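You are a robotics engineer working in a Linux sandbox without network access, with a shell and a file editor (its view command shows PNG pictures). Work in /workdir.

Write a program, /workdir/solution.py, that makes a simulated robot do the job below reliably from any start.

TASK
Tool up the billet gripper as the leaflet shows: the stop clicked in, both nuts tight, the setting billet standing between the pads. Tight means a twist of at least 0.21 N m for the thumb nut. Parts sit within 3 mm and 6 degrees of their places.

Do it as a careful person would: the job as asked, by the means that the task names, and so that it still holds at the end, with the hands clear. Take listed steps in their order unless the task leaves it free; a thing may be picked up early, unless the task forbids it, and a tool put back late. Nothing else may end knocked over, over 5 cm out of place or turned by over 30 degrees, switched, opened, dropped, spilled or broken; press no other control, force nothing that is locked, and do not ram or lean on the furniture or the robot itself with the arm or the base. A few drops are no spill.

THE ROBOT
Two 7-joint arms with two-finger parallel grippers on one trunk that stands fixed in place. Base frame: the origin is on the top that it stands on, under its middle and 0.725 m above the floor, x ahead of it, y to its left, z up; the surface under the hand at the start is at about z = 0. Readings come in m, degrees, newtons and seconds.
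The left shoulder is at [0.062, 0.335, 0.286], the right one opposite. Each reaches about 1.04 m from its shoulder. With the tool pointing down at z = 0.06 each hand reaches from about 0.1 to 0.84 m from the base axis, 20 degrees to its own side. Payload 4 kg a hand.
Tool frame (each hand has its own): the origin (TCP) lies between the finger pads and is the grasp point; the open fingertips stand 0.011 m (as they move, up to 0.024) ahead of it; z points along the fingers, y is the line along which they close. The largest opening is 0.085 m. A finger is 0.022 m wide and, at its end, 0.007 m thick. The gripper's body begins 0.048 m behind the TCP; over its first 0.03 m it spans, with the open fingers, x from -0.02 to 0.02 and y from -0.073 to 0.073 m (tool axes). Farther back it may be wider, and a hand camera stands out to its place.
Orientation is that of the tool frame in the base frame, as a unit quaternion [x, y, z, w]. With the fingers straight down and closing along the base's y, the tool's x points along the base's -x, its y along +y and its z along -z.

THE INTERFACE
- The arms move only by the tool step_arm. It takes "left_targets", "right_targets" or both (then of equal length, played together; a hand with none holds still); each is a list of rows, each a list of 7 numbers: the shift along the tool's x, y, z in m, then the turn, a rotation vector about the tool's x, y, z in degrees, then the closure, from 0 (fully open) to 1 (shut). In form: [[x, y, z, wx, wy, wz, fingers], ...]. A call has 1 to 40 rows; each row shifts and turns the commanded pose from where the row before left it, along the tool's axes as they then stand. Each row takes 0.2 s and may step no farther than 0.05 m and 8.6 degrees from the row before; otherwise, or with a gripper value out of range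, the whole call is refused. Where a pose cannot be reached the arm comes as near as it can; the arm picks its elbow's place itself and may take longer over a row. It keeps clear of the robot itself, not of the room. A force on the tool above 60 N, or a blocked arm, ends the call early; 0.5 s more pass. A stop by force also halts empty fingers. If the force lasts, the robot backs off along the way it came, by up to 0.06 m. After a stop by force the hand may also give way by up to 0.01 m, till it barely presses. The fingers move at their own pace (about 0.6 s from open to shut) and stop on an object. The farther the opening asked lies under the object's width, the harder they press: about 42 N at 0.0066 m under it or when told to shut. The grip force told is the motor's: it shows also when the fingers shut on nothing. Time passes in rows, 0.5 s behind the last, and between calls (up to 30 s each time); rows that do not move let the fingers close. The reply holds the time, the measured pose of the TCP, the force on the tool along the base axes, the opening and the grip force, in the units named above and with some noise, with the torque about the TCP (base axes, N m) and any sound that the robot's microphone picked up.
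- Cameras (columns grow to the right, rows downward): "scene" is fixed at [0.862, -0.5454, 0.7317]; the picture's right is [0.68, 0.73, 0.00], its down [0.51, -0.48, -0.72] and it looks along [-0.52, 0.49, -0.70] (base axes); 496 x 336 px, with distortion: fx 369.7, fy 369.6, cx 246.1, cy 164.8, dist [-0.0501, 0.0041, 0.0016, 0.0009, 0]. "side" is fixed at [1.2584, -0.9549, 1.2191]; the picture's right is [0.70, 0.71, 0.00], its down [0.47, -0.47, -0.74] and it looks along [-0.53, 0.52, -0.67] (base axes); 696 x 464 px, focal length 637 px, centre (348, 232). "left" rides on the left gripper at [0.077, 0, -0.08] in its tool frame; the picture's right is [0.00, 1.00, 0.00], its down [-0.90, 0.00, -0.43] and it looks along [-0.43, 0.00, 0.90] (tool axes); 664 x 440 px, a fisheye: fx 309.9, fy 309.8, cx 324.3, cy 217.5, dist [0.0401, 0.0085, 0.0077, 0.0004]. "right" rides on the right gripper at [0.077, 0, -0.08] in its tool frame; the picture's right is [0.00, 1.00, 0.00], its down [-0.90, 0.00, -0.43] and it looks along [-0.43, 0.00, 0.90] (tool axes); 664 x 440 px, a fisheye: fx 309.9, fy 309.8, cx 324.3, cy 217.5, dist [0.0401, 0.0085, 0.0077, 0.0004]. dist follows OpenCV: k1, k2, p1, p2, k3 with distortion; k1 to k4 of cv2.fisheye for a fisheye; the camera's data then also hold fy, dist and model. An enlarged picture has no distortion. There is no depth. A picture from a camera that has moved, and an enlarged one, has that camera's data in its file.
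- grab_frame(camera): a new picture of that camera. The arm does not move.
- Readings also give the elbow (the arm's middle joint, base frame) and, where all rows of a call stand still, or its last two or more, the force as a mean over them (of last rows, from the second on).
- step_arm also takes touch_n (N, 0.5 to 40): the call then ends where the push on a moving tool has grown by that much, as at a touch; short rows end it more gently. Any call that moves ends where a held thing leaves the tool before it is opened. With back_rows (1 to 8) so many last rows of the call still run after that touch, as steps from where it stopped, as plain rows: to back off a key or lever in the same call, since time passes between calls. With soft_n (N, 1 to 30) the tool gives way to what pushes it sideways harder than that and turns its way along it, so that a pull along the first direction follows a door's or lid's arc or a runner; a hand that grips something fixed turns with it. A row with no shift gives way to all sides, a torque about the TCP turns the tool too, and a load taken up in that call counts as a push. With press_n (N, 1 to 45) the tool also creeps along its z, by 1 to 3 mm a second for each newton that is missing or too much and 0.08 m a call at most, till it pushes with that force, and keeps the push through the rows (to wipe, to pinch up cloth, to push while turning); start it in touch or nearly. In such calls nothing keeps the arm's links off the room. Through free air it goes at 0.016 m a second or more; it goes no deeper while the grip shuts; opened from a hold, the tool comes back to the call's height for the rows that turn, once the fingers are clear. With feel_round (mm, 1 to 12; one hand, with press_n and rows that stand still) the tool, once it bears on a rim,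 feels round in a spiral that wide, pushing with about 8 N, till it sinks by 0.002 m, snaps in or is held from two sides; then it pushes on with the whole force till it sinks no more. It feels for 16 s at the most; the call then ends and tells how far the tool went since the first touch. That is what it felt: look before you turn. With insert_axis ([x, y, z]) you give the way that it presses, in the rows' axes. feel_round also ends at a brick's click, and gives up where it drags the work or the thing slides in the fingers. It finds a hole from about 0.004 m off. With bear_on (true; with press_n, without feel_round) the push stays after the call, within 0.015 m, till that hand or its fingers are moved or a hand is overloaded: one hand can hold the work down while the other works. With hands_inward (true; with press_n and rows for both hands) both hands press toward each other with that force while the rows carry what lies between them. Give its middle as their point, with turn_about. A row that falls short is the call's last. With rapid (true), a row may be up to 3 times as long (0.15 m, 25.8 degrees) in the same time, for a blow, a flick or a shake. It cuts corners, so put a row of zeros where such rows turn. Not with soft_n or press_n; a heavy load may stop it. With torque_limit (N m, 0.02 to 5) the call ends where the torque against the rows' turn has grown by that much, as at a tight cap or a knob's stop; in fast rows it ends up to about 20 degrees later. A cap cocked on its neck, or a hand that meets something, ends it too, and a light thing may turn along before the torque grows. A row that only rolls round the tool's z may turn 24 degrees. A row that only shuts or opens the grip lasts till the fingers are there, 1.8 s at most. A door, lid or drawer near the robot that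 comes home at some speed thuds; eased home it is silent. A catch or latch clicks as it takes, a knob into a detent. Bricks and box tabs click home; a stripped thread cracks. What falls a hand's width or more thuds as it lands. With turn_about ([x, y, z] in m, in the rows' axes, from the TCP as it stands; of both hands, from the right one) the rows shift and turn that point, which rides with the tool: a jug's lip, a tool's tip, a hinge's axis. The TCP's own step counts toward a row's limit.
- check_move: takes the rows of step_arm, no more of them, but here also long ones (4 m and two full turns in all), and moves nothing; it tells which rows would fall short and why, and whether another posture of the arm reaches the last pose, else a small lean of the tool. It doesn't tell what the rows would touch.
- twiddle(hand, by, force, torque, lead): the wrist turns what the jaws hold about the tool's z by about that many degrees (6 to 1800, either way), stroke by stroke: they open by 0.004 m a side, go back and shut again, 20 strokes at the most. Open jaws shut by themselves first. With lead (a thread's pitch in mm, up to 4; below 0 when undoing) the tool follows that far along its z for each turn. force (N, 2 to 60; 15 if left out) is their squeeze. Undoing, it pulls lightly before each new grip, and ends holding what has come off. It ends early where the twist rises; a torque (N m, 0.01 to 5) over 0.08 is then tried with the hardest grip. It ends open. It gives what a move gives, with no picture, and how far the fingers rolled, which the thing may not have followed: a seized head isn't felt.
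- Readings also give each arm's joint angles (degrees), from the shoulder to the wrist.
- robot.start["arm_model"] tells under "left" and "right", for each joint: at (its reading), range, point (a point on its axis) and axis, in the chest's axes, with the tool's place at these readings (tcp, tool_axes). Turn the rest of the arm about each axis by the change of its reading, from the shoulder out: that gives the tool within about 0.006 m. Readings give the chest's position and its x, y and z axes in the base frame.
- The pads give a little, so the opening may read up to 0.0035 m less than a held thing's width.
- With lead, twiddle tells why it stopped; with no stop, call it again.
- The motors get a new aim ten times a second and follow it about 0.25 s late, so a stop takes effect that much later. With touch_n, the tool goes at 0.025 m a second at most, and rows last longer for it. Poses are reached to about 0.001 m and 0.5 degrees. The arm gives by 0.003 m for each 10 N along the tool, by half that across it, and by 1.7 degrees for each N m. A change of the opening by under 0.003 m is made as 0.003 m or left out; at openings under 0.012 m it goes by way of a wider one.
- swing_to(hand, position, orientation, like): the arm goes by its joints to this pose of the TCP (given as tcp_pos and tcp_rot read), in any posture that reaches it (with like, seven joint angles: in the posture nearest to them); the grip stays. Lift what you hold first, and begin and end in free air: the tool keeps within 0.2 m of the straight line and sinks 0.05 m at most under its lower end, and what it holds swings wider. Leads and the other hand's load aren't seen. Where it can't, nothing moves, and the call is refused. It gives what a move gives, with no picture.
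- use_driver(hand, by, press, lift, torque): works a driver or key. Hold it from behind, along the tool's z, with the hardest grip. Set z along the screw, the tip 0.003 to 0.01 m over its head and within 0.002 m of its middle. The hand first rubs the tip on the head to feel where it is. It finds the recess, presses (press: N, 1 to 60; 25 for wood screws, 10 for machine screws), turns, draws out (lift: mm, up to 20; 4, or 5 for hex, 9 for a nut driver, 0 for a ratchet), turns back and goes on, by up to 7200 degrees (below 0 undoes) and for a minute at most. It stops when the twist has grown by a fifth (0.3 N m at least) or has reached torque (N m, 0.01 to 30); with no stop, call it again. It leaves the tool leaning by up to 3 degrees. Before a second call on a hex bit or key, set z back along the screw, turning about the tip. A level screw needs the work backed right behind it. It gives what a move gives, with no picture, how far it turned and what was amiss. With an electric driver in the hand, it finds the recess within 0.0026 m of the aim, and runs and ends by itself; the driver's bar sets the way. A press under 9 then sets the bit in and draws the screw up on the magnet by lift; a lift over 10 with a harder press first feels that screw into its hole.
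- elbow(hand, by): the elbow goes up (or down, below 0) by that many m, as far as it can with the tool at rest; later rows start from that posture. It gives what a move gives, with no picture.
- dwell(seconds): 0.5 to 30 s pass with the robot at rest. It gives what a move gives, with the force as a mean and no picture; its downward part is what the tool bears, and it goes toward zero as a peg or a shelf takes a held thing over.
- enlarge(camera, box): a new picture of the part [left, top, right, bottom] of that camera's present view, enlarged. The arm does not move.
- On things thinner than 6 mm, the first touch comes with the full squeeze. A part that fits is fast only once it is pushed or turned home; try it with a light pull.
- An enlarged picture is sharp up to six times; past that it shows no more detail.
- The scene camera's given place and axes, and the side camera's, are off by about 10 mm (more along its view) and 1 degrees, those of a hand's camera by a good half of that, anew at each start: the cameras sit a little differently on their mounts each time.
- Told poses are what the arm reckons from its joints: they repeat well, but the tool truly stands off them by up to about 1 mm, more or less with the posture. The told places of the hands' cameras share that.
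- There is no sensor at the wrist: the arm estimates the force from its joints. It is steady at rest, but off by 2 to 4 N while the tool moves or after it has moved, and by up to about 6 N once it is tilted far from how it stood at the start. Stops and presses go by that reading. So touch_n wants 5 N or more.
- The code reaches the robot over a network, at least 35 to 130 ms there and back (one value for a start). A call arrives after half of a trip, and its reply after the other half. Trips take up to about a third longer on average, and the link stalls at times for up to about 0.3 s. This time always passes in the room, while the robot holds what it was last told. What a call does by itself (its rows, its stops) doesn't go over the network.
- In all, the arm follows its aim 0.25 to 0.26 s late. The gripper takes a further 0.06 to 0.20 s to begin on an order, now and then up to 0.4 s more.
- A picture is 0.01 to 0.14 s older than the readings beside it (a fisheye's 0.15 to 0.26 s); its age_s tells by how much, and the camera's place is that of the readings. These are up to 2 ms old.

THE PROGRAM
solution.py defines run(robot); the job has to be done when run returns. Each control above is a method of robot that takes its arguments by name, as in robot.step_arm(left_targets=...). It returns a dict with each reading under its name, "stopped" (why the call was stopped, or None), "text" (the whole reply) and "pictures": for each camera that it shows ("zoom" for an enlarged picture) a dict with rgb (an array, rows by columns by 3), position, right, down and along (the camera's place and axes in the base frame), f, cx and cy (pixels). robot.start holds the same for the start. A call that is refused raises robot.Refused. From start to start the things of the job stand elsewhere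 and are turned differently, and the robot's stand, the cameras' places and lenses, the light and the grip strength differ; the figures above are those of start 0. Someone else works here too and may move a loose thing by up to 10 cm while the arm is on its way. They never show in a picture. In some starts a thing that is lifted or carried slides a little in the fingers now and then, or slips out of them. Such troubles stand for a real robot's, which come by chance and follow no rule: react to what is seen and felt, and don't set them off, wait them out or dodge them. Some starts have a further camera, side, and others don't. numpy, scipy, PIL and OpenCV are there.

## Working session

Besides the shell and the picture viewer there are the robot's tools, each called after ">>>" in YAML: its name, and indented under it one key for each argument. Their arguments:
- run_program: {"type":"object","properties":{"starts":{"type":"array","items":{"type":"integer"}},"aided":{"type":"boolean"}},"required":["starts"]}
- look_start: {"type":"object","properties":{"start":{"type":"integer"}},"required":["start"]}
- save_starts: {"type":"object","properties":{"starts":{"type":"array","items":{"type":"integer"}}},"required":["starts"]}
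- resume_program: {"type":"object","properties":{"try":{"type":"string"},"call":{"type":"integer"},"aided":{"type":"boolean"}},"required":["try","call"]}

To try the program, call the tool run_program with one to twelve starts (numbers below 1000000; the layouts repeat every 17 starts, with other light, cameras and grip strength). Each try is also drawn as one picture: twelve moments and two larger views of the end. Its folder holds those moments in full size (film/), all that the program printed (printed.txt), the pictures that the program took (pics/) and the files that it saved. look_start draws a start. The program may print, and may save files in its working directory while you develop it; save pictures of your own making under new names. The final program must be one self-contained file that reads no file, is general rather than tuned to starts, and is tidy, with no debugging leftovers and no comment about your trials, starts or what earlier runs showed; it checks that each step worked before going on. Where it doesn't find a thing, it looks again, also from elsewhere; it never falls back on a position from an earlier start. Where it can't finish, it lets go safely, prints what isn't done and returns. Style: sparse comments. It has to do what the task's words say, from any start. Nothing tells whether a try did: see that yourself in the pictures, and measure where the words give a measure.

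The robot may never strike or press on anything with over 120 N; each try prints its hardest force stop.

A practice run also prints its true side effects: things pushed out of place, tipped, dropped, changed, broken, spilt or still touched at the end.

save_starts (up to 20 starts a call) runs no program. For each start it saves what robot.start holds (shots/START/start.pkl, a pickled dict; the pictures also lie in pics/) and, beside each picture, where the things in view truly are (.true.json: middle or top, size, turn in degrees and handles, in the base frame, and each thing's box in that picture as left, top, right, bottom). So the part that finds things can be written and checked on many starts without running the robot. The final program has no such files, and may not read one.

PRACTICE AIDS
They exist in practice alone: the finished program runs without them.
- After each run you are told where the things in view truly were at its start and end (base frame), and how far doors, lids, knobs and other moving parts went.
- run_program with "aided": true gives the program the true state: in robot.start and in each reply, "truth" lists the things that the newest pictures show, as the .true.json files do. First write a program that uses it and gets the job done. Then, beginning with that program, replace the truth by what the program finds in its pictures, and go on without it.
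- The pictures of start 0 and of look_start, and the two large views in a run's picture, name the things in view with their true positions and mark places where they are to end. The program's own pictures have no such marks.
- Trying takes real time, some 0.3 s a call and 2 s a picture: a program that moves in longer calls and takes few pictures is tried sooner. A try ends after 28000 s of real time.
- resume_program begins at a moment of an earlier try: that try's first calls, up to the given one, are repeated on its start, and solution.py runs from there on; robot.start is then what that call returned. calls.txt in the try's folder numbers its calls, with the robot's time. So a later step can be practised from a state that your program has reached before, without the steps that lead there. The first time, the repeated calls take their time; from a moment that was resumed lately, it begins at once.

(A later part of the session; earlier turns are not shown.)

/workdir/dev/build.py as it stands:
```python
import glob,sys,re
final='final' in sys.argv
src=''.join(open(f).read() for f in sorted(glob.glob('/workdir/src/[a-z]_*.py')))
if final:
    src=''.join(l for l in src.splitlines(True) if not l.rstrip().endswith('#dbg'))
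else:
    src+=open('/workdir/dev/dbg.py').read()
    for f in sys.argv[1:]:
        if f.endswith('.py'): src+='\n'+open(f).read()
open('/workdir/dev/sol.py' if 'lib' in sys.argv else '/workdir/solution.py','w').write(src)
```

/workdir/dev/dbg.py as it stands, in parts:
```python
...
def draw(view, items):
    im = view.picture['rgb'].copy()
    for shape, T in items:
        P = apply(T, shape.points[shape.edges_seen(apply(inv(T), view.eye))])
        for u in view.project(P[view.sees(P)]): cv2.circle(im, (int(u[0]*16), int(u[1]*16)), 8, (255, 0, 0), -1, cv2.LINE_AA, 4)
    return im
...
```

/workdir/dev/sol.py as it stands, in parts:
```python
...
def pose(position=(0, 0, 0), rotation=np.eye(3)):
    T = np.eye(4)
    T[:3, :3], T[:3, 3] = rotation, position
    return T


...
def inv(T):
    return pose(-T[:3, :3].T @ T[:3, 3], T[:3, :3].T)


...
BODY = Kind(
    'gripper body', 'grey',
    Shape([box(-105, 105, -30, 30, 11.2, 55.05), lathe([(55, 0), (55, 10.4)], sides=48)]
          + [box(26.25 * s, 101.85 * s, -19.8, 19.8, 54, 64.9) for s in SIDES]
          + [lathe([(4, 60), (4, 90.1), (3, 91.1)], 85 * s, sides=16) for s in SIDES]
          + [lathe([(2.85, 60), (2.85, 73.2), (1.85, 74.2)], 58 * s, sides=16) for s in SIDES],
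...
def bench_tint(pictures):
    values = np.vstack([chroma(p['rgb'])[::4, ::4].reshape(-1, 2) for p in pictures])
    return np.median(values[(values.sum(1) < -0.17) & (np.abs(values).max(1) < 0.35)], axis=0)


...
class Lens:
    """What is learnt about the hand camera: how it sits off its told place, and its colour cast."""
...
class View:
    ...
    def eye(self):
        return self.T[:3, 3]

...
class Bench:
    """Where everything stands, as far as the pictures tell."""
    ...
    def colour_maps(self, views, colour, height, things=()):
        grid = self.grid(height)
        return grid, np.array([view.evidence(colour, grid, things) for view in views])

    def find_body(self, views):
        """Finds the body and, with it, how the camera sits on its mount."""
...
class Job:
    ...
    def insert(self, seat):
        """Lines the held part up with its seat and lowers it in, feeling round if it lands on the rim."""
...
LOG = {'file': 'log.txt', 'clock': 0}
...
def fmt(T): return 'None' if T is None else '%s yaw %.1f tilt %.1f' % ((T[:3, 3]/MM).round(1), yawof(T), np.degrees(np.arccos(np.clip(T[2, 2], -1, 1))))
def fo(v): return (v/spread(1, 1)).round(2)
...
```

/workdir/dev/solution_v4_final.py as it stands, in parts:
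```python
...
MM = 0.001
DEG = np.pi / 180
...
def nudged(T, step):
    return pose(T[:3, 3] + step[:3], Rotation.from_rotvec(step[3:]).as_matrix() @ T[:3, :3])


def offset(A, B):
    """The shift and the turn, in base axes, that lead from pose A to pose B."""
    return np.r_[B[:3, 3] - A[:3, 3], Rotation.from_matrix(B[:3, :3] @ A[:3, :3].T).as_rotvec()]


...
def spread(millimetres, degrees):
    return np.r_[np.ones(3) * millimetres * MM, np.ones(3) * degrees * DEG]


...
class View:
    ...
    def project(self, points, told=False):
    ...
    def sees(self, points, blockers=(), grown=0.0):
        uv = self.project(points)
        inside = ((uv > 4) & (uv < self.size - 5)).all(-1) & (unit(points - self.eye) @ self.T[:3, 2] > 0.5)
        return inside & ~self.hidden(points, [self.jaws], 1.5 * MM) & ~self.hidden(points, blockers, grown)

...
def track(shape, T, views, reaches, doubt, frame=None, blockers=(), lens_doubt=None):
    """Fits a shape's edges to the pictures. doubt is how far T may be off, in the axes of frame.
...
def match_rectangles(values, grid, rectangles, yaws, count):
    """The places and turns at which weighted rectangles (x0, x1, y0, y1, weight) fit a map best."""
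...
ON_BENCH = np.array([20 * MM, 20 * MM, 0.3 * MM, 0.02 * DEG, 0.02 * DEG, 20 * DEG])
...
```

>>> run_program:
  starts: [112,113,114,115,116,117,118,119,120,121,122,123]

```text
start 112: the program ran to its end; ended at 925 s after 300 calls; force stops 0; side effects: none; picture: runs/024_start112/film.png
truly, at the start (base frame, m): gripper finger middle [0.48, -0.208, 0.026], turned -159.0 degrees; jaw pad middle [0.424, 0.022, 0.027], turned -169.0 degrees; gripper finger middle [0.616, -0.258, 0.026], turned -24.0 degrees; jaw pad middle [0.675, -0.042, 0.027], turned 12.0 degrees; setting billet middle [0.713, 0.024, 0.04], turned -30.0 degrees; thumb nut middle [0.295, -0.014, 0.009], turned 122.0 degrees; thumb nut middle [0.599, -0.149, 0.009], turned 106.0 degrees; end stop middle [0.263, -0.087, 0.015], turned -178.0 degrees; leaflet middle [0.473, 0.228, 0.133], turned 12.0 degrees
truly, at the end (base frame, m): gripper finger middle [0.437, -0.068, 0.091], turned 180.0 degrees; jaw pad middle [0.475, -0.069, 0.104], turned -180.0 degrees; gripper finger middle [0.562, -0.068, 0.091], turned 0.0 degrees; jaw pad middle [0.525, -0.068, 0.104], turned 0.0 degrees; setting billet middle [0.5, -0.068, 0.113], turned 0.0 degrees; thumb nut middle [0.415, -0.068, 0.085], turned 71.0 degrees; thumb nut middle [0.585, -0.068, 0.085], turned 143.0 degrees; end stop middle [0.5, -0.068, 0.058], turned 157.0 degrees; leaflet middle [0.473, 0.228, 0.133], turned 12.0 degrees
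The gripper is tooled up

start 113: the program ran to its end; ended at 118 s after 39 calls; force stops 0; side effects: none; picture: runs/024_start113/film.png
truly, at the start (base frame, m): gripper finger middle [0.269, 0.044, 0.026], turned 9.0 degrees; jaw pad middle [0.342, 0.026, 0.027], turned 174.0 degrees; gripper finger middle [0.434, 0.037, 0.026], turned -82.0 degrees; jaw pad middle [0.588, 0.043, 0.027], turned 166.0 degrees; setting billet middle [0.829, -0.032, 0.04], turned 0.0 degrees; thumb nut middle [0.338, -0.164, 0.009], turned 110.0 degrees; thumb nut middle [0.747, -0.114, 0.009], turned 76.0 degrees; end stop middle [0.235, -0.184, 0.015], turned 118.0 degrees; leaflet middle [0.616, 0.245, 0.133], turned 6.0 degrees
truly, at the end (base frame, m): gripper finger middle [0.269, 0.044, 0.026], turned 9.0 degrees; jaw pad middle [0.342, 0.026, 0.027], turned 174.0 degrees; gripper finger middle [0.434, 0.037, 0.026], turned -82.0 degrees; jaw pad middle [0.588, 0.043, 0.027], turned 166.0 degrees; setting billet middle [0.829, -0.032, 0.04], turned 0.0 degrees; thumb nut middle [0.338, -0.164, 0.009], turned 110.0 degrees; thumb nut middle [0.747, -0.114, 0.009], turned 76.0 degrees; end stop middle [0.235, -0.184, 0.015], turned 118.0 degrees; leaflet middle [0.616, 0.245, 0.133], turned 6.0 degrees
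Stopped: the gripper body was not found. Not done: end stop, gripper finger, gripper finger, thumb nut, thumb nut, jaw pad, jaw pad, setting billet

start 114: the program ran to its end; ended at 1006 s after 340 calls; force stops 0; side effects: none; picture: runs/024_start114/film.png
truly, at the start (base frame, m): gripper finger middle [0.307, 0.287, 0.026], turned -13.0 degrees; jaw pad middle [0.279, 0.221, 0.027], turned 95.0 degrees; gripper finger middle [0.339, -0.072, 0.026], turned -28.0 degrees; jaw pad middle [0.179, -0.033, 0.027], turned -122.0 degrees; setting billet middle [0.077, -0.074, 0.04], turned -114.0 degrees; thumb nut middle [0.077, 0.236, 0.009], turned -165.0 degrees; thumb nut middle [0.198, -0.171, 0.009], turned -69.0 degrees; end stop middle [0.231, 0.333, 0.015], turned -19.0 degrees; leaflet middle [0.564, 0.05, 0.133], turned -78.0 degrees
truly, at the end (base frame, m): gripper finger middle [0.232, 0.162, 0.091], turned 90.0 degrees; jaw pad middle [0.232, 0.075, 0.104], turned -90.0 degrees; gripper finger middle [0.232, 0.038, 0.091], turned -90.0 degrees; jaw pad middle [0.232, 0.125, 0.104], turned 90.0 degrees; setting billet middle [0.233, 0.1, 0.113], turned 180.0 degrees; thumb nut middle [0.232, 0.015, 0.085], turned 56.0 degrees; thumb nut middle [0.232, 0.185, 0.085], turned -84.0 degrees; end stop middle [0.232, 0.1, 0.058], turned -68.0 degrees; leaflet middle [0.564, 0.05, 0.133], turned -78.0 degrees
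The gripper is tooled up

start 115: the program ran to its end; ended at 1173 s after 457 calls; force stops 0; side effects: none; picture: runs/024_start115/film.png
truly, at the start (base frame, m): gripper finger middle [0.271, -0.15, 0.026], turned -42.0 degrees; jaw pad middle [0.238, -0.037, 0.027], turned -176.0 degrees; gripper finger middle [0.379, 0.054, 0.026], turned -83.0 degrees; jaw pad middle [0.467, -0.186, 0.027], turned 1.0 degrees; setting billet middle [0.631, -0.038, 0.04], turned -5.0 degrees; thumb nut middle [0.166, -0.11, 0.009], turned 19.0 degrees; thumb nut middle [0.555, 0.032, 0.009], turned 42.0 degrees; end stop middle [0.154, 0.031, 0.015], turned -127.0 degrees; leaflet middle [0.469, 0.251, 0.133], turned 0.0 degrees
truly, at the end (base frame, m): gripper finger middle [0.462, -0.067, 0.091], turned 0.0 degrees; jaw pad middle [0.376, -0.068, 0.104], turned 180.0 degrees; gripper finger middle [0.338, -0.068, 0.091], turned -180.0 degrees; jaw pad middle [0.425, -0.068, 0.104], turned 0.0 degrees; setting billet middle [0.4, -0.068, 0.113], turned 0.0 degrees; thumb nut middle [0.485, -0.068, 0.085], turned 81.0 degrees; thumb nut middle [0.315, -0.068, 0.085], turned -120.0 degrees; end stop middle [0.4, -0.068, 0.058], turned -169.0 degrees; leaflet middle [0.469, 0.251, 0.133], turned 0.0 degrees
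The gripper is tooled up

start 116: the program ran to its end; ended at 916 s after 293 calls; force stops 0; side effects: none; picture: runs/024_start116/film.png
truly, at the start (base frame, m): gripper finger middle [0.545, -0.028, 0.026], turned -165.0 degrees; jaw pad middle [0.248, -0.202, 0.027], turned 65.0 degrees; gripper finger middle [0.308, 0.017, 0.026], turned 15.0 degrees; jaw pad middle [0.517, -0.152, 0.027], turned 12.0 degrees; setting billet middle [0.617, -0.164, 0.04], turned -30.0 degrees; thumb nut middle [0.195, -0.048, 0.009], turned 94.0 degrees; thumb nut middle [0.666, -0.075, 0.009], turned 67.0 degrees; end stop middle [0.111, -0.047, 0.015], turned 74.0 degrees; leaflet middle [0.508, 0.23, 0.133], turned 9.0 degrees
truly, at the end (base frame, m): gripper finger middle [0.337, -0.067, 0.091], turned -180.0 degrees; jaw pad middle [0.375, -0.067, 0.104], turned -180.0 degrees; gripper finger middle [0.462, -0.068, 0.091], turned 0.0 degrees; jaw pad middle [0.425, -0.068, 0.104], turned 0.0 degrees; setting billet middle [0.401, -0.067, 0.113], turned 90.0 degrees; thumb nut middle [0.485, -0.068, 0.085], turned 43.0 degrees; thumb nut middle [0.315, -0.068, 0.085], turned 62.0 degrees; end stop middle [0.4, -0.068, 0.058], turned 93.0 degrees; leaflet middle [0.508, 0.23, 0.133], turned 9.0 degrees
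The gripper is tooled up

start 117: the program ran to its end; ended at 919 s after 292 calls; force stops 0; side effects: none; picture: runs/024_start117/film.png
truly, at the start (base frame, m): gripper finger middle [0.467, 0.019, 0.026], turned 162.0 degrees; jaw pad middle [0.35, -0.203, 0.027], turned 25.0 degrees; gripper finger middle [0.626, -0.028, 0.026], turned 54.0 degrees; jaw pad middle [0.549, -0.045, 0.027], turned -23.0 degrees; setting billet middle [0.728, -0.068, 0.04], turned 68.0 degrees; thumb nut middle [0.17, 0.035, 0.009], turned -110.0 degrees; thumb nut middle [0.573, -0.235, 0.009], turned 86.0 degrees; end stop middle [0.104, -0.035, 0.015], turned 31.0 degrees; leaflet middle [0.443, 0.2, 0.133], turned 7.0 degrees
truly, at the end (base frame, m): gripper finger middle [0.462, -0.068, 0.091], turned 0.0 degrees; jaw pad middle [0.375, -0.068, 0.104], turned -180.0 degrees; gripper finger middle [0.338, -0.068, 0.091], turned -180.0 degrees; jaw pad middle [0.425, -0.068, 0.104], turned 0.0 degrees; setting billet middle [0.401, -0.067, 0.113], turned 0.0 degrees; thumb nut middle [0.315, -0.068, 0.085], turned -170.0 degrees; thumb nut middle [0.485, -0.068, 0.085], turned -143.0 degrees; end stop middle [0.4, -0.068, 0.058], turned 58.0 degrees; leaflet middle [0.443, 0.2, 0.133], turned 7.0 degrees
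The gripper is tooled up

start 118: the program ran to its end; ended at 950 s after 318 calls; force stops 0; side effects: none; picture: runs/024_start118/film.png
truly, at the start (base frame, m): gripper finger middle [0.473, 0.049, 0.026], turned -111.0 degrees; jaw pad middle [0.362, 0.006, 0.027], turned -162.0 degrees; gripper finger middle [0.557, 0.058, 0.026], turned -72.0 degrees; jaw pad middle [0.649, 0.002, 0.027], turned 108.0 degrees; setting billet middle [0.723, 0.029, 0.04], turned -4.0 degrees; thumb nut middle [0.354, -0.066, 0.009], turned 106.0 degrees; thumb nut middle [0.628, -0.2, 0.009], turned 97.0 degrees; end stop middle [0.273, -0.215, 0.015], turned 127.0 degrees; leaflet middle [0.491, 0.267, 0.133], turned -10.0 degrees
truly, at the end (base frame, m): gripper finger middle [0.438, -0.067, 0.091], turned 180.0 degrees; jaw pad middle [0.475, -0.067, 0.104], turned 180.0 degrees; gripper finger middle [0.562, -0.068, 0.091], turned 0.0 degrees; jaw pad middle [0.525, -0.068, 0.104], turned 0.0 degrees; setting billet middle [0.5, -0.068, 0.113], turned 0.0 degrees; thumb nut middle [0.585, -0.068, 0.085], turned -98.0 degrees; thumb nut middle [0.415, -0.068, 0.085], turned -51.0 degrees; end stop middle [0.5, -0.068, 0.058], turned 125.0 degrees; leaflet middle [0.491, 0.267, 0.133], turned -10.0 degrees
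The gripper is tooled up

start 119: the program ran to its end; ended at 990 s after 333 calls; force stops 0; side effects: none; picture: runs/024_start119/film.png
truly, at the start (base frame, m): gripper finger middle [0.32, -0.137, 0.026], turned -145.0 degrees; jaw pad middle [0.266, -0.043, 0.027], turned 171.0 degrees; gripper finger middle [0.626, -0.021, 0.026], turned 73.0 degrees; jaw pad middle [0.536, -0.056, 0.027], turned 171.0 degrees; setting billet middle [0.736, -0.151, 0.04], turned -142.0 degrees; thumb nut middle [0.244, -0.157, 0.009], turned 54.0 degrees; thumb nut middle [0.492, -0.14, 0.009], turned 124.0 degrees; end stop middle [0.117, -0.154, 0.015], turned 69.0 degrees; leaflet middle [0.501, 0.25, 0.133], turned -16.0 degrees
truly, at the end (base frame, m): gripper finger middle [0.462, -0.068, 0.091], turned 0.0 degrees; jaw pad middle [0.375, -0.068, 0.104], turned 179.0 degrees; gripper finger middle [0.338, -0.067, 0.091], turned -180.0 degrees; jaw pad middle [0.424, -0.068, 0.104], turned 1.0 degrees; setting billet middle [0.4, -0.069, 0.113], turned -180.0 degrees; thumb nut middle [0.315, -0.068, 0.085], turned -58.0 degrees; thumb nut middle [0.485, -0.068, 0.085], turned 53.0 degrees; end stop middle [0.4, -0.068, 0.058], turned 165.0 degrees; leaflet middle [0.501, 0.25, 0.133], turned -16.0 degrees
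The gripper is tooled up

start 120: the program ran to its end; ended at 1094 s after 381 calls; force stops 0; side effects: none; picture: runs/024_start120/film.png
truly, at the start (base frame, m): gripper finger middle [0.271, -0.254, 0.026], turned -12.0 degrees; jaw pad middle [0.269, -0.083, 0.027], turned 101.0 degrees; gripper finger middle [0.641, -0.279, 0.026], turned -13.0 degrees; jaw pad middle [0.447, -0.188, 0.027], turned -106.0 degrees; setting billet middle [0.664, 0.041, 0.04], turned 10.0 degrees; thumb nut middle [0.192, -0.121, 0.009], turned 73.0 degrees; thumb nut middle [0.561, -0.127, 0.009], turned 60.0 degrees; end stop middle [0.22, -0.178, 0.015], turned -102.0 degrees; leaflet middle [0.39, 0.158, 0.133], turned -6.0 degrees
truly, at the end (base frame, m): gripper finger middle [0.462, -0.067, 0.091], turned 0.0 degrees; jaw pad middle [0.425, -0.068, 0.104], turned 0.0 degrees; gripper finger middle [0.338, -0.068, 0.091], turned 180.0 degrees; jaw pad middle [0.375, -0.068, 0.104], turned -180.0 degrees; setting billet middle [0.399, -0.067, 0.113], turned -90.0 degrees; thumb nut middle [0.485, -0.068, 0.085], turned 169.0 degrees; thumb nut middle [0.315, -0.068, 0.085], turned -57.0 degrees; end stop middle [0.4, -0.068, 0.058], turned -23.0 degrees; leaflet middle [0.39, 0.158, 0.133], turned -6.0 degrees
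The gripper is tooled up

start 121: the program ran to its end; ended at 1034 s after 331 calls; force stops 0; side effects: none; picture: runs/024_start121/film.png
truly, at the start (base frame, m): gripper finger middle [0.247, -0.101, 0.026], turned -172.0 degrees; jaw pad middle [0.086, 0.114, 0.027], turned 146.0 degrees; gripper finger middle [0.367, -0.208, 0.026], turned -132.0 degrees; jaw pad middle [0.12, -0.039, 0.027], turned 8.0 degrees; setting billet middle [0.215, -0.23, 0.04], turned -94.0 degrees; thumb nut middle [0.262, 0.231, 0.009], turned 10.0 degrees; thumb nut middle [0.158, -0.152, 0.009], turned 146.0 degrees; end stop middle [0.342, 0.272, 0.015], turned 23.0 degrees; leaflet middle [0.547, 0.081, 0.133], turned -69.0 degrees; red scrap tray middle [0.268, -0.5, 0.015], turned -90.0 degrees; leaflet middle [0.559, -0.75, 0.133], turned -90.0 degrees; clamp flange middle [0.238, -0.8, 0.08], turned -90.0 degrees
truly, at the end (base frame, m): gripper finger middle [0.232, -0.012, 0.091], turned -90.0 degrees; jaw pad middle [0.232, 0.026, 0.104], turned -90.0 degrees; gripper finger middle [0.232, 0.112, 0.091], turned 90.0 degrees; jaw pad middle [0.232, 0.075, 0.104], turned 90.0 degrees; setting billet middle [0.231, 0.05, 0.113], turned 180.0 degrees; thumb nut middle [0.232, 0.135, 0.085], turned -160.0 degrees; thumb nut middle [0.232, -0.035, 0.085], turned -19.0 degrees; end stop middle [0.232, 0.05, 0.058], turned -167.0 degrees; leaflet middle [0.547, 0.081, 0.133], turned -69.0 degrees
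The gripper is tooled up

start 122: the program ran to its end; ended at 967 s after 311 calls; force stops 0; side effects: none; picture: runs/024_start122/film.png
truly, at the start (base frame, m): gripper finger middle [0.578, -0.163, 0.026], turned 6.0 degrees; jaw pad middle [0.349, 0.001, 0.027], turned -171.0 degrees; gripper finger middle [0.691, 0.079, 0.026], turned 144.0 degrees; jaw pad middle [0.64, -0.23, 0.027], turned 6.0 degrees; setting billet middle [0.695, -0.18, 0.04], turned -64.0 degrees; thumb nut middle [0.357, -0.065, 0.009], turned 73.0 degrees; thumb nut middle [0.618, -0.016, 0.009], turned 76.0 degrees; end stop middle [0.236, -0.213, 0.015], turned 70.0 degrees; leaflet middle [0.48, 0.258, 0.133], turned 8.0 degrees
truly, at the end (base frame, m): gripper finger middle [0.438, -0.068, 0.091], turned -180.0 degrees; jaw pad middle [0.525, -0.068, 0.104], turned 0.0 degrees; gripper finger middle [0.563, -0.068, 0.091], turned 0.0 degrees; jaw pad middle [0.475, -0.068, 0.104], turned -180.0 degrees; setting billet middle [0.499, -0.068, 0.113], turned -180.0 degrees; thumb nut middle [0.585, -0.068, 0.085], turned -135.0 degrees; thumb nut middle [0.415, -0.068, 0.085], turned 33.0 degrees; end stop middle [0.5, -0.068, 0.058], turned 69.0 degrees; leaflet middle [0.48, 0.258, 0.133], turned 8.0 degrees
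The gripper is tooled up

start 123: the program ran to its end; ended at 943 s after 294 calls; force stops 0; side effects: none; picture: runs/024_start123/film.png
truly, at the start (base frame, m): gripper finger middle [0.214, 0.168, 0.026], turned 76.0 degrees; jaw pad middle [0.093, 0.074, 0.027], turned 161.0 degrees; gripper finger middle [0.282, -0.149, 0.026], turned 107.0 degrees; jaw pad middle [0.09, -0.131, 0.027], turned -104.0 degrees; setting billet middle [0.266, -0.328, 0.04], turned -115.0 degrees; thumb nut middle [0.004, 0.198, 0.009], turned -112.0 degrees; thumb nut middle [0.21, -0.197, 0.009], turned -30.0 degrees; end stop middle [0.241, 0.273, 0.015], turned 10.0 degrees; leaflet middle [0.476, -0.054, 0.133], turned -97.0 degrees; red scrap tray middle [0.218, -0.55, 0.015], turned -90.0 degrees
truly, at the end (base frame, m): gripper finger middle [0.182, -0.062, 0.091], turned -91.0 degrees; jaw pad middle [0.182, -0.025, 0.104], turned -90.0 degrees; gripper finger middle [0.182, 0.063, 0.091], turned 90.0 degrees; jaw pad middle [0.182, 0.025, 0.104], turned 90.0 degrees; setting billet middle [0.182, 0.0, 0.113], turned 1.0 degrees; thumb nut middle [0.182, 0.085, 0.085], turned 179.0 degrees; thumb nut middle [0.182, -0.085, 0.085], turned -36.0 degrees; end stop middle [0.182, 0.0, 0.058], turned 19.0 degrees; leaflet middle [0.476, -0.054, 0.133], turned -97.0 degrees
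The gripper is tooled up
```

```bash
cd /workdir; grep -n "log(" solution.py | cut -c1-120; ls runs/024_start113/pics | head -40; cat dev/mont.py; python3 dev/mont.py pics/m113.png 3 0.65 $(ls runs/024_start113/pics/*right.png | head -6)
```

```text
348:    level = np.log(cv2.GaussianBlur(rgb.astype(np.float32), (0, 0), 0.8) + 15)
000_left.json
000_left.png
000_right.json
000_right.png
000_scene.json
000_scene.png
000_side.json
000_side.png
007_right.json
007_right.png
011_right.json
011_right.png
014_right.json
014_right.png
018_right.json
018_right.png
022_right.json
022_right.png
026_right.json
026_right.png
030_right.json
030_right.png
034_right.json
034_right.png
038_right.json
038_right.png
042_right.json
042_right.png
046_right.json
046_right.png
050_right.json
050_right.png
import sys
from PIL import Image
out=sys.argv[1];cols=int(sys.argv[2]);sc=float(sys.argv[3])
ims=[Image.open(f).convert('RGB') for f in sys.argv[4:]]
ims=[i.resize((int(i.width*sc),int(i.height*sc)),Image.LANCZOS) for i in ims]
w=max(i.width for i in ims);h=max(i.height for i in ims)
W=Image.new('RGB',(w*cols,h*((len(ims)+cols-1)//cols)))
for k,i in enumerate(ims): W.paste(i,((k%cols)*w,(k//cols)*h))
W.save(out)
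```

View /workdir/pics/m113.png

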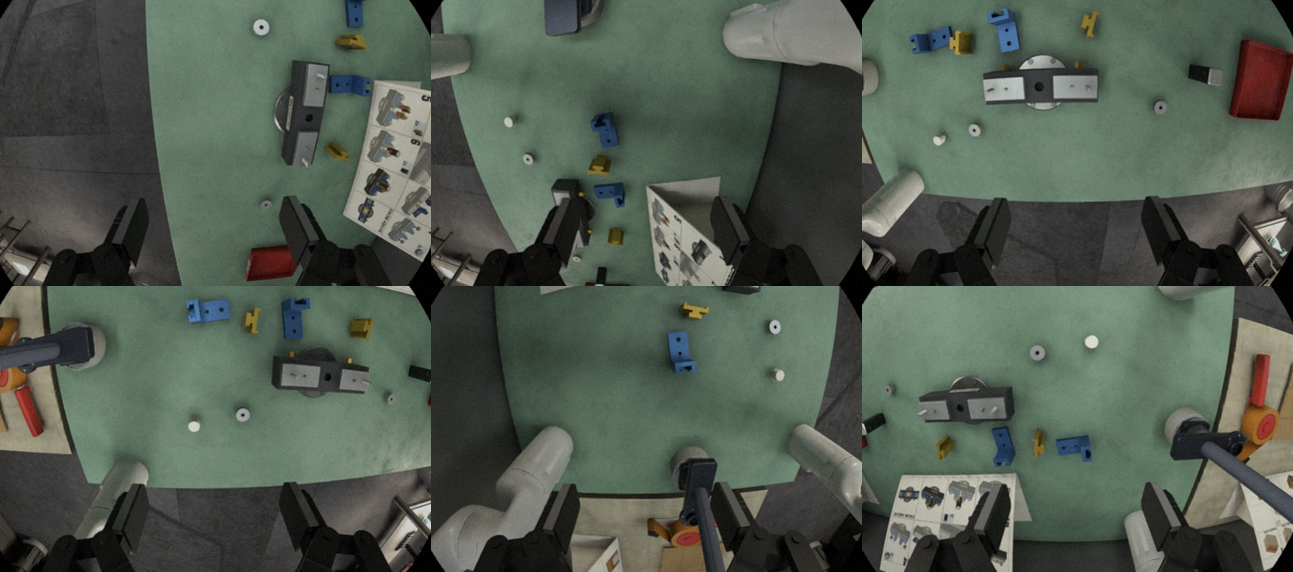

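```bash
cd /workdir; cat runs/024_start113/pics/011_right.json; echo; cat dev/vw.py; python3 dev/build.py lib; python3 - <<'EOF'
import pickle
f=open('/workdir/runs/023_start100/views.pkl','rb'); d=pickle.load(f); print(d['picture'], d['T'].round(4), d['width'])
EOF
cat runs/023_start100/pics/007_right.json; ls -d runs/* | wc -l; ls shots | wc -l; nproc
```

```text
{"position": [0.5604, -0.023, 0.4106], "right": [1.0, -0.0002, -0.0046], "down": [0.0018, -0.9023, 0.4312], "along": [-0.0043, -0.4312, -0.9022], "f": 309.9, "cx": 324.3, "cy": 217.5, "fy": 309.8, "dist": [0.0401, 0.0085, 0.0077, 0.0004], "model": "fisheye", "age_s": 0.215}
from tsurvey import *
def stream(f):
    f=open(f,'rb');o=[]
    while True:
        try:o.append(pickle.load(f))
        except EOFError:return o
class R: start=None
def load_run(d):
    D=stream(f'/workdir/runs/{d}/views.pkl')
    files=sorted((f for f in glob.glob(f'/workdir/runs/{d}/pics/*.png') if not os.path.basename(f).startswith('000_')),key=lambda f:int(os.path.basename(f).split('_')[0]))
    for v,f in zip(D,files[-len(D):]): v['file']=f
    return {v['n']:v for v in D}
def job_at(v):
    R.start=R.start or pickle.load(open('/workdir/shots/0/start.pkl','rb'))
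    job=Job(R);set_state(job,v['state']);job.arm.T,job.arm.joints,job.arm.width=v['T'],v['joints'],v['width']
    job.idle.joints=v['idle'];job.idle.T=job.idle.forward(v['idle'])[1][0]
    return job,view_of(v,job.lens)
def view_of(v,lens):
    return View(dict(v['picture'],rgb=np.array(Image.open(v['file']).convert('RGB'))),lens,v['T'],v['width'])
if __name__=='__main__':
    D=load_run(sys.argv[1]);ims=[]
    for n in map(int,sys.argv[4:]):
        im=np.array(Image.open(D[n]['file']).convert('RGB'));ims.append(np.pad(im,((0,664-im.shape[0]),(0,664-im.shape[1]),(0,0))))
    sheet(ims,int(sys.argv[2]),float(sys.argv[3]))
{'position': array([0.1227, 0.1196, 0.4101]), 'right': array([1.7e-03, 1.0e+00, 6.0e-04]), 'down': array([ 0.9025, -0.0018,  0.4306]), 'along': array([ 4.306e-01, -2.000e-04, -9.025e-01]), 'f': 309.9, 'cx': 324.3, 'cy': 217.5, 'fy': 309.8, 'dist': array([0.0401, 0.0085, 0.0077, 0.0004]), 'model': 'fisheye', 'age_s': 0.18} [[-1.      0.002   0.      0.1998]
 [ 0.002   1.      0.      0.1197]
 [ 0.      0.     -1.      0.3298]
 [ 0.      0.      0.      1.    ]] 0.0853
75
17
2cat: runs/023_start100/pics/007_right.json: No such file or directory
```

```bash
cd /workdir/dev; cat tsurvey.py | head -30; cat > fromjson.py <<'EOF'
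"""Rebuilds views of any run from its pics folder."""
import sys, glob, json, os, pickle, time
sys.path.insert(0, '/workdir/dev')
from sol import *
from PIL import Image
LOG['file'] = ''
def picture(f):
    d = json.load(open(f[:-4] + '.json'))
    d = {k: np.array(v) if isinstance(v, list) else v for k, v in d.items()}
    d['rgb'] = np.array(Image.open(f).convert('RGB'))
    return d
def cam(p): return pose(p['position'], Rotation.from_matrix(np.array([p['right'], p['down'], p['along']]).T).as_matrix())
_v = pickle.load(open('/workdir/runs/023_start100/views.pkl', 'rb'))
CAM_TO_TOOL = inv(cam(_v['picture'])) @ _v['T']
def files_of(run):
    return sorted((f for f in glob.glob(f'/workdir/runs/{run}/pics/*.png') if not os.path.basename(f).startswith('000_')), key=lambda f: int(os.path.basename(f).split('_')[0]))
def survey_views(run, count=6):
    first = picture(f'/workdir/runs/{run}/pics/000_right.png')
    lens = Lens(np.eye(4), bench_tint([first]))
    pics = [picture(f) for f in files_of(run)[:count]]
    return [View(p, lens, cam(p) @ CAM_TO_TOOL, 0.0853) for p in pics]
EOF
python3 - <<'EOF'
from fromjson import *
LOG['file']=None
ims=[]
for run in ['024_start113','024_start112','014_start62']:
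    V=survey_views(run); b=Bench()
    print(run,'tint',V[0].lens.tint,'survey tint',bench_tint([v.picture for v in V]))
    b.find_body(V)
    grid,maps=b.colour_maps(V,'grey',BODY.middle)
    mean=maps.sum(0)/np.maximum(np.abs(maps).sum(0),2)
    ims.append(((mean[::-1]+1)*127).astype(np.uint8))
Image.fromarray(np.hstack(ims)).resize((249*3*3//2,249*3//2)).save('/workdir/pics/m.png')
EOF
```

```text
import sys,os,json,glob;os.environ['OPENBLAS_NUM_THREADS']='1';sys.path.insert(0,'/workdir/dev')
from sol import *
from PIL import Image
LOG['file']=None
def truth(s):
    d={}
    for f in glob.glob(f'/workdir/shots/{s%17}/pics/*.true.json'):
        for t in json.load(open(f))['things']: d[(t['name'],tuple(t['centre']))]=t
    return list(d.values())
def sheet(ims,cols,sc,name='/workdir/pics/m.png'):
    ims=[cv2.resize(i,None,fx=sc,fy=sc,interpolation=cv2.INTER_AREA) for i in ims];ims+=[0*ims[0]]*(-len(ims)%cols)
    Image.fromarray(np.vstack([np.hstack(ims[i:i+cols]) for i in range(0,len(ims),cols)])).save(name)
if __name__=='__main__':
  ims=[]
  for s in map(int,sys.argv[1:]):
    D=pickle.load(open(f'/workdir/runs/008_start{s}/views.pkl','rb'));lens=Lens(np.eye(4),bench_tint([d[0] for d in D]))
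    V=[View(p,lens,pose(r['right_tcp_pos'],Rotation.from_quat(r['right_tcp_rot']).as_matrix()),r['right_gripper_width']) for p,r in D]
    b=Bench();t=time.time();b.find_body(V);print(s,'mount',fo(offset(np.eye(4),lens.mount)),fmt(b.body.T),time.time()-t)
    b.find_surroundings(V);print(fmt(b.leaflet.T),fmt(b.tray.T),time.time()-t);b.find_parts(V);print(time.time()-t)
    o=[]
    for p in b.parts+[b.leaflet]:
        if p.T is None: o.append('MISSING '+p.kind.name);continue
        q=min((q for q in truth(s) if q['name']==p.kind.name),key=lambda q:norm(q['centre']-p.centre));per=p.kind.period or 1
        o.append('%.1f/%.0f'%(norm((q['centre']-p.centre)[:2])/MM,(yawof(p.T)-q['yaw']+180*(p.kind is FINGER)+per/2)%per-per/2))
    print('ERR',o)
    ims.append(draw(V[2],[(t.kind.shape,t.T) for t in b.things() if t.kind.shape]))
  sheet(ims,2,1)
024_start113 tint [-0.19 -0.15] survey tint [-0.19 -0.15]
body 0 [499.72 -69.54  -0.  ] 0.228
body 10 [499.68 -66.82  -0.02] 0.2
body -10 [499.93 -71.73   0.01] 0.264
body 20 [499.88 -67.76  -0.02] 0.187
body -20 [499.07 -68.94   0.01] 0.239
body 0 [ -93.63 -180.21   -0.  ] 0.181
body 10 [ -72.21 -192.67    0.02] 0.175
body -10 [ -93.   -196.39   -0.01] 0.167
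body 20 [-102.95 -188.73   -0.01] 0.184
body -20 [-113.01 -203.37   -0.03] 0.206
body 0 [534.65 -73.32   0.  ] 0.192
body 10 [537.83 -73.03   0.01] 0.159
body -10 [536.18 -73.63  -0.  ] 0.195
body 20 [540.49 -75.54  -0.  ] 0.134
body -20 [535.19 -73.52   0.01] 0.193
024_start112 tint [-0.12 -0.14] survey tint [-0.11 -0.14]
body 0 [499.88 -65.95  -0.01] 0.61
body 10 [499.89 -65.95  -0.02] 0.609
body -10 [499.88 -65.95   0.01] 0.611
body 20 [499.71 -67.14  -0.03] 0.381
body -20 [499.88 -65.95   0.02] 0.61
body 0 [540.62 -64.52   0.  ] 0.174
body 10 [543.2  -64.79  -0.01] 0.169
body -10 [539.62 -66.02   0.01] 0.286
body 20 [540.89 -63.21  -0.  ] 0.183
body -20 [536.16 -65.69   0.02] 0.28
body 0 [458.37 -64.7    0.01] 0.15
body 10 [458.45 -64.78  -0.  ] 0.148
body -10 [460.45 -66.16   0.01] 0.267
body 20 [463.33 -67.13   0.  ] 0.215
body -20 [460.9  -65.89   0.02] 0.272
014_start62 tint [-0.16 -0.15] survey tint [-0.16 -0.14]
body 0 [499.94 -68.27  -0.01] 0.732
```

View /workdir/pics/m.png

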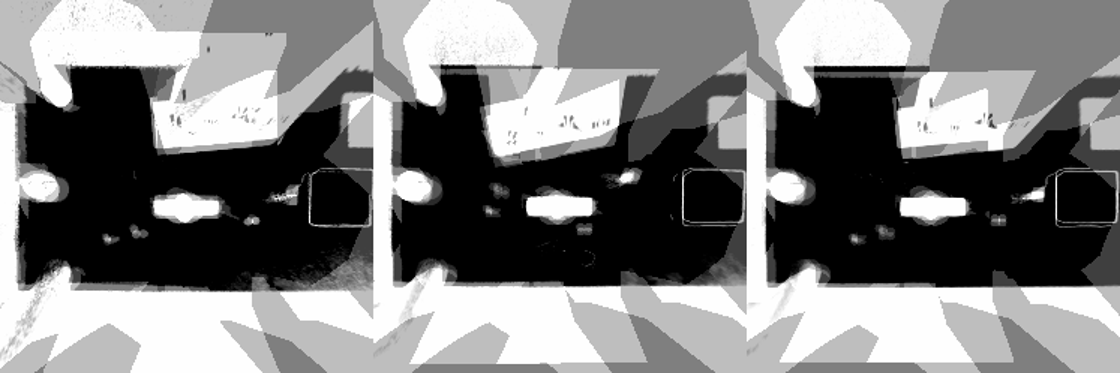

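```bash
cd /workdir/dev; python3 - <<'EOF'
from fromjson import *
V=survey_views('024_start113'); lens=V[0].lens
T0=pose((0.5,-0.068,0))
ims=[draw(V[i],[(BODY.shape,T0)]) for i in range(6)]
crops=[]
for v,im in zip(V,ims):
    if v.sees(np.array([[.5,-.068,.05]]))[0]:
        u=v.project(np.array([.5,-.068,.05])).astype(int); im=np.pad(im,((110,110),(110,110),(0,0)))
        crops.append(cv2.resize(im[u[1]:u[1]+220,u[0]:u[0]+220],None,fx=1.5,fy=1.5,interpolation=cv2.INTER_CUBIC))
Image.fromarray(np.hstack(crops)).save('/workdir/pics/m.png')
rng=np.random.default_rng(0); res=[]
for k in range(40):
    m0=rng.normal(size=6)*np.r_[3*MM,3*MM,15*MM,DEG,DEG,DEG]
    lens.mount=nudged(np.eye(4),m0)
    T,s=track(BODY.shape,T0,V,(9,7,5,4,3,2,1.5),ON_BENCH,lens_doubt=spread(8,.7))
    res.append((s,fo(m0),fo(offset(np.eye(4),lens.mount)),fmt(T)))
for r in sorted(res,key=lambda r:-r[0])[:8]: print(round(r[0],2),*r[1:])
print(sorted(round(r[0],2) for r in res))
EOF
grep -h calibrated /workdir/runs/*/log.txt | sed -E 's/.*tilt [0-9.]+ //; s/ +/ /g' | sort -u | cut -c1-70 | paste - - | head -40
```

```text
0.67 [ 3.26 -0.15 -4.25  1.64 -1.28 -0.59] [-0.99 -7.32 -5.07  1.17  0.23  0.34] [500.  -68.3   0. ] yaw -0.0 tilt 0.0
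0.67 [-1.95  2.03 -7.5   1.36  1.   -0.15] [-1.15 -7.27 -5.05  1.18  0.25  0.35] [500.  -68.3   0. ] yaw -0.0 tilt 0.0
0.45 [ 1.23  3.13 -1.93  1.37 -0.67  0.35] [-1.14  3.65 -1.62  2.33  0.26  0.32] [499.7 -64.7   0. ] yaw 0.1 tilt 0.0
0.41 [ -0.02  -1.68 -13.01   3.07  -0.08  -2.02] [-3.8  -6.53 -5.61  2.12  1.1  -1.81] [498.6 -64.9   0. ] yaw 2.4 tilt 0.0
0.39 [-3.03 -0.63 -2.39  0.54  0.21  0.36] [-2.43  3.55 -1.33  2.17  0.47  0.28] [499.6 -63.5   0. ] yaw 0.2 tilt 0.0
0.36 [  1.84  -0.46 -22.11   1.03  -1.93  -0.24] [ 18.48 -10.93 -22.39   0.09  -2.99  -0.43] [499.7 -67.6   0. ] yaw 0.1 tilt 0.0
0.34 [-1.96 -0.39 11.76  1.49 -1.26  1.51] [-0.47 -2.73  1.35  1.27 -0.64  0.34] [504.7 -63.6  -0. ] yaw -0.1 tilt 0.0
0.33 [-3.83  1.89  8.72  1.29 -0.75  1.69] [ 1.34  3.58 -0.62  1.66 -0.41  1.43] [500.8 -64.5  -0. ] yaw -1.1 tilt 0.0
[0.16, 0.16, 0.17, 0.17, 0.17, 0.17, 0.17, 0.17, 0.18, 0.19, 0.19, 0.19, 0.19, 0.19, 0.19, 0.19, 0.2, 0.2, 0.2, 0.2, 0.21, 0.21, 0.21, 0.21, 0.21, 0.21, 0.23, 0.24, 0.25, 0.25, 0.29, 0.3, 0.33, 0.34, 0.36, 0.39, 0.41, 0.45, 0.67, 0.67]
0.717 [-3.53 -1.92 3.57 0.16 -0.23 -0.21]	0.72 [ 4.12 -10.94 -5.51 0.01 -0.26 0.45]
0.725 [-3.86 -5.68 -4.4 -0.35 0.09 0.2 ]	0.733 [ 1.8 -2.59 5.56 -0.75 0.13 -0.39]
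0.733 [-3.48 4.82 9.96 -0.4 0.53 0.68]	0.745 [-1.92 -4.97 4.11 -0.57 0.79 -0.07]
0.746 [-1.99 -4.31 -0.25 0.16 0.01 0.16]	0.75 [-8.34 -2.59 -1.8 0.56 0.19 -0.49]
0.753 [ 4.6 -4.77 -6.95 -0.03 0.18 -0.47]	0.755 [ 1.6 2.44 -15.42 -0.35 -0.02 0.74]
0.758 [-2.69 -2.34 -3.31 -0.07 -0.02 0.21]	0.759 [-4.09 -1.31 -0.88 -0.24 -0.36 -0.27]
0.76 [-5.99 2.58 -5.57 0.04 -0.8 -0.32]	0.761 [-1.52 -1.89 5.17 0.44 0.28 -0.39]
0.767 [-1.55 1.23 4.15 -0.02 0.81 0.07]	0.772 [-3.77 -0.36 -2.92 -0.08 0.19 0.06]
0.773 [ 4.4 -3.6 0.67 -0.65 0.12 -0.07]	0.776 [-1.66 -2.34 5.17 -0.01 -0.01 0.9 ]
0.776 [-4.81 -0.15 -3.31 -0.44 0.14 -0.2 ]	0.777 [ 0.93 1.37 -7.15 0.16 -0.26 0.15]
0.782 [-1.81 1.52 4.2 0.04 0.85 0.06]	0.783 [ 0.92 -3.1 3.96 -0.26 0.69 -0.28]
0.787 [ 3.57 -1.51 3.5 0.08 -0.43 0.25]	0.789 [ 3.84 0.86 9.29 -0.31 0.66 0.56]
0.79 [-3.66 1. 6.1 0.24 0.67 0.05]	0.791 [ 3.79 -1.89 3.47 0.01 -0.47 0.25]
0.792 [ 3.86 0.98 9.41 -0.29 0.64 0.54]	0.793 [ 1.16 -4.91 3.07 -0.27 0.84 0.73]
0.8 [-3.54 -1.93 3.13 -0.04 -0.26 0.16]	0.807 [-5.39 1.16 3.78 -0.4 0.63 0.88]
0.808 [-3.78 -0.9 8.7 0.5 0.28 0.03]	0.815 [-3.66 6.34 5.02 -0.18 -0.24 0.14]
0.823 [-0.16 2.99 13.31 -0.88 -0.22 0.02]	[ -1.52 -0.52 -11.85 0.15 0.27 -0.11]
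[ -2.19 -2.7 -14.26 0.1 0.39 0.34]	[ 0.03 -2.08 1.42 -0.34 -0.17 -0.32]
[ 0.24 -2.23 9.72 -0.21 -0.18 0.28]	[ 2.46 -4.27 -8.85 -0.53 0.28 0.14]
[ 3.63 0.84 6.54 -0.04 -0.09 0.53]	[ 4.85 -2.98 -3.37 0.11 0.18 -0.11]
[ 6.83 -0.79 -1.98 0.07 0.42 -0.15]	[ 7.11 0.26 -16.7 -0.3 0.5 0.46]
[-0.84 -7.79 4.25 -0.84 0.24 -0.16]	[-1.05 -0.98 -3.42 -0.34 -0.94 0.38]
[-2.91 3.34 5.69 -0.29 -0.85 0.1 ]	
```

View /workdir/pics/m.png

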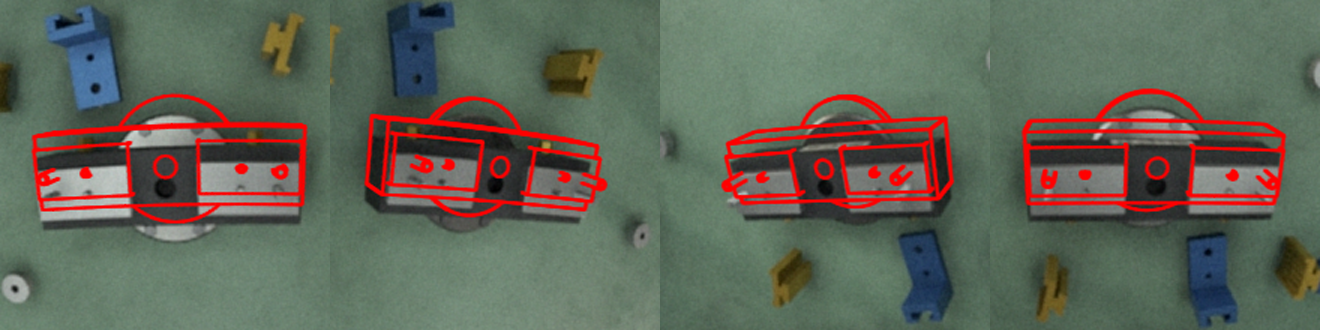

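```bash
cd /workdir/dev; cat > tmount0.py <<'EOF'
import os; os.environ['OPENBLAS_NUM_THREADS']='1'
from fromjson import *
def grid_fit(V):
    b=Bench(); lens=V[0].lens; lens.mount=np.eye(4)
    grid,maps=b.colour_maps(V,'grey',BODY.middle)
    mean=maps.sum(0)/np.maximum(np.abs(maps).sum(0),2)
    guess=match_rectangles(mean,grid,[(-0.135,0.135,-0.065,0.065,-0.6),(-0.105,0.105,-0.033,0.033,1)],np.arange(0,180,4),3)[0]
    res=[]
    for m in product((0,9,-9,18,-18),(0,9,-9,18,-18),(0,14,-14)):
        lens.mount=pose(np.array(m)*MM)
        T,s=track(BODY.shape,guess,V,(9,7,5,4,3,2,1.5),ON_BENCH,lens_doubt=spread(8,.7))
        res.append((s,m,fo(offset(np.eye(4),lens.mount)),fmt(T)))
    return guess,res
for run in sys.argv[1:]:
    t=time.time(); guess,res=grid_fit(survey_views(run)); print(run,fmt(guess),round(time.time()-t))
    seen=set()
    for r in sorted(res,key=lambda r:-r[0]):
        k=round(r[0],1)
        if r[0]>.4 and (k,r[3][:16]) not in seen: seen.add((k,r[3][:16])); print('  ',round(r[0],3),*r[1:],'n',sum(abs(q[0]-r[0])<.01 for q in res))
EOF
(python3 tmount0.py 024_start112 024_start115 > /tmp/a.txt &  python3 tmount0.py 024_start113 024_start120 > /tmp/b.txt; wait); cat /tmp/a.txt /tmp/b.txt | sed -E 's/ +/ /g' | head -50
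```

```text
024_start112 [500. -70. 0.] yaw 4.0 tilt 0.0 17
 0.612 (-9, 0, 0) [ 3.74 -1.25 -4.35 0.44 0.19 0.3 ] [499.9 -66. -0. ] yaw 0.0 tilt 0.0 n 16
 0.612 (-9, 0, -14) [ 3.75 -1.23 -4.42 0.44 0.19 0.3 ] [499.9 -65.9 0. ] yaw 0.0 tilt 0.0 n 16
 0.611 (18, 0, -14) [ 3.94 -1.26 -4.41 0.44 0.17 0.29] [499.9 -66. 0. ] yaw 0.0 tilt 0.0 n 16
 0.61 (0, 0, 0) [ 3.8 -1.31 -4.37 0.43 0.19 0.29] [499.9 -65.9 -0. ] yaw 0.0 tilt 0.0 n 16
 0.607 (0, -18, 14) [ 3.41 -2.04 -4.43 0.34 0.23 0.28] [499.7 -66. -0. ] yaw 0.2 tilt 0.0 n 16
 0.492 (9, 9, -14) [ 1.63 -2.3 -4.01 0.14 0.41 0.46] [499.8 -67.2 0. ] yaw -0.1 tilt 0.0 n 1
 0.472 (0, 9, -14) [ 3.4 0.71 -4.79 0.38 0.12 0.37] [499.8 -68.2 0. ] yaw -0.2 tilt 0.0 n 1
 0.422 (18, 0, 0) [9.19 5.47 1.78 1.64 0.04 0.23] [499.3 -66.8 0. ] yaw 0.0 tilt 0.0 n 1
 0.401 (9, -9, -14) [ 4.64 -10.81 -8.15 -0.5 0.03 0.35] [500. -69.7 0. ] yaw -0.1 tilt 0.0 n 3
024_start115 [400. -65. 0.] yaw 176.0 tilt 0.0 18
 0.754 (-9, 0, 14) [ 1.19 -0.14 -3.09 -0.1 0.03 0.22] [399.8 -67.4 -0. ] yaw -180.0 tilt 0.0 n 14
 0.752 (0, 9, -14) [ 1.29 -0.19 -3.16 -0.11 0.02 0.21] [399.8 -67.4 0. ] yaw -180.0 tilt 0.0 n 14
 0.75 (9, -9, 0) [ 1.41 -0.26 -3.14 -0.12 0.01 0.21] [399.8 -67.4 -0. ] yaw -180.0 tilt 0.0 n 14
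 0.748 (0, 0, 0) [ 1.36 -0.22 -3.15 -0.11 0.01 0.21] [399.8 -67.4 0. ] yaw -180.0 tilt 0.0 n 14
 0.703 (-9, -9, 0) [ 1.51 -1.74 -3.67 -0.34 -0.02 0.22] [399.8 -67.3 -0. ] yaw 179.9 tilt 0.0 n 1
 0.658 (0, 9, 0) [ 2.08 2.03 -2.91 0.19 -0.07 0.24] [399.8 -67.3 0. ] yaw 179.8 tilt 0.0 n 1
 0.612 (-9, 0, -14) [ 0.54 -0.27 -6.15 -0.23 -0.13 0.19] [400.9 -67.1 0. ] yaw 180.0 tilt 0.0 n 1
 0.541 (-9, 9, -14) [ 4.3 -0.94 -10.29 -0.48 -0.85 0.01] [401. -66.8 0. ] yaw 180.0 tilt 0.0 n 1
 0.478 (-9, -9, 14) [ 2.79 3.33 5.97 0.77 -0.82 -0.07] [398.1 -68. -0. ] yaw -179.9 tilt 0.0 n 1
 0.429 (0, 9, 14) [-9.08 0.67 3.03 -0.45 1.36 0.34] [400.8 -63.3 -0. ] yaw -179.9 tilt 0.0 n 1
 0.418 (18, 0, -14) [ 7.64 -4.38 -16.45 -1.18 0.34 0.45] [403.6 -66.1 -0. ] yaw 179.7 tilt 0.0 n 1
024_start113 [500. -70. 0.] yaw 176.0 tilt 0.0 16
 0.672 (-9, -18, 14) [-1.24 -7.54 -5.07 1.14 0.26 0.35] [500. -68.3 -0. ] yaw 180.0 tilt 0.0 n 12
 0.672 (-9, -18, -14) [-1.22 -7.61 -5.14 1.13 0.26 0.35] [500. -68.3 0. ] yaw 180.0 tilt 0.0 n 12
 0.648 (9, -18, 14) [-1.92 -5.87 -4.15 1.42 0.35 0.36] [500.1 -68.4 -0. ] yaw 180.0 tilt 0.0 n 1
 0.498 (-9, -9, -14) [ 3.19 -14.36 -10.58 -0.02 -0.5 0.24] [499.4 -67.7 0. ] yaw 179.9 tilt 0.0 n 1
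024_start120 [400. -70. 0.] yaw 176.0 tilt 0.0 17
 0.742 (0, 9, -14) [ 0.21 4.12 4.88 -0.16 0.43 0.09] [400.5 -66.9 0. ] yaw -179.9 tilt 0.0 n 10
 0.742 (9, 0, 0) [ 0.23 4.1 4.9 -0.16 0.43 0.09] [400.6 -66.9 -0. ] yaw -179.9 tilt 0.0 n 10
 0.742 (0, 0, 0) [ 0.19 4.09 4.9 -0.17 0.44 0.09] [400.5 -66.9 -0. ] yaw -179.9 tilt 0.0 n 10
 0.741 (9, 9, 0) [ 0.29 4.14 4.91 -0.16 0.42 0.09] [400.6 -66.9 0. ] yaw -179.9 tilt 0.0 n 10
 0.681 (-9, 0, 14) [-0.45 5.44 6.02 0.07 0.43 0.1 ] [400. -66.9 -0. ] yaw -179.9 tilt 0.0 n 1
 0.602 (-9, 0, 0) [-2.02 3.46 0.98 -0.41 0.4 0.12] [401.1 -66.5 -0. ] yaw 180.0 tilt 0.0 n 2
 0.596 (-9, 9, 0) [ 0. 2.8 0.49 -0.53 0.15 0.05] [401. -66.4 0. ] yaw -180.0 tilt 0.0 n 2
 0.459 (-9, 9, -14) [ 6.7 0.65 -6.9 -1.13 -1.11 -0.25] [400.8 -65.9 0. ] yaw 180.0 tilt 0.0 n 1
 0.443 (18, 0, 14) [10.88 8.16 12.25 0.73 0.23 0.01] [397.2 -67.5 -0. ] yaw -180.0 tilt 0.0 n 1
 0.418 (-18, 0, 14) [-19.99 7.67 8.75 0.51 0.59 0.15] [402.2 -67.2 -0. ] yaw -180.0 tilt 0.0 n 1
 0.4 (18, 9, 0) [14.32 6.94 3.82 0.21 -0.01 0.03] [397.2 -66.7 0. ] yaw -180.0 tilt 0.0 n 4
```

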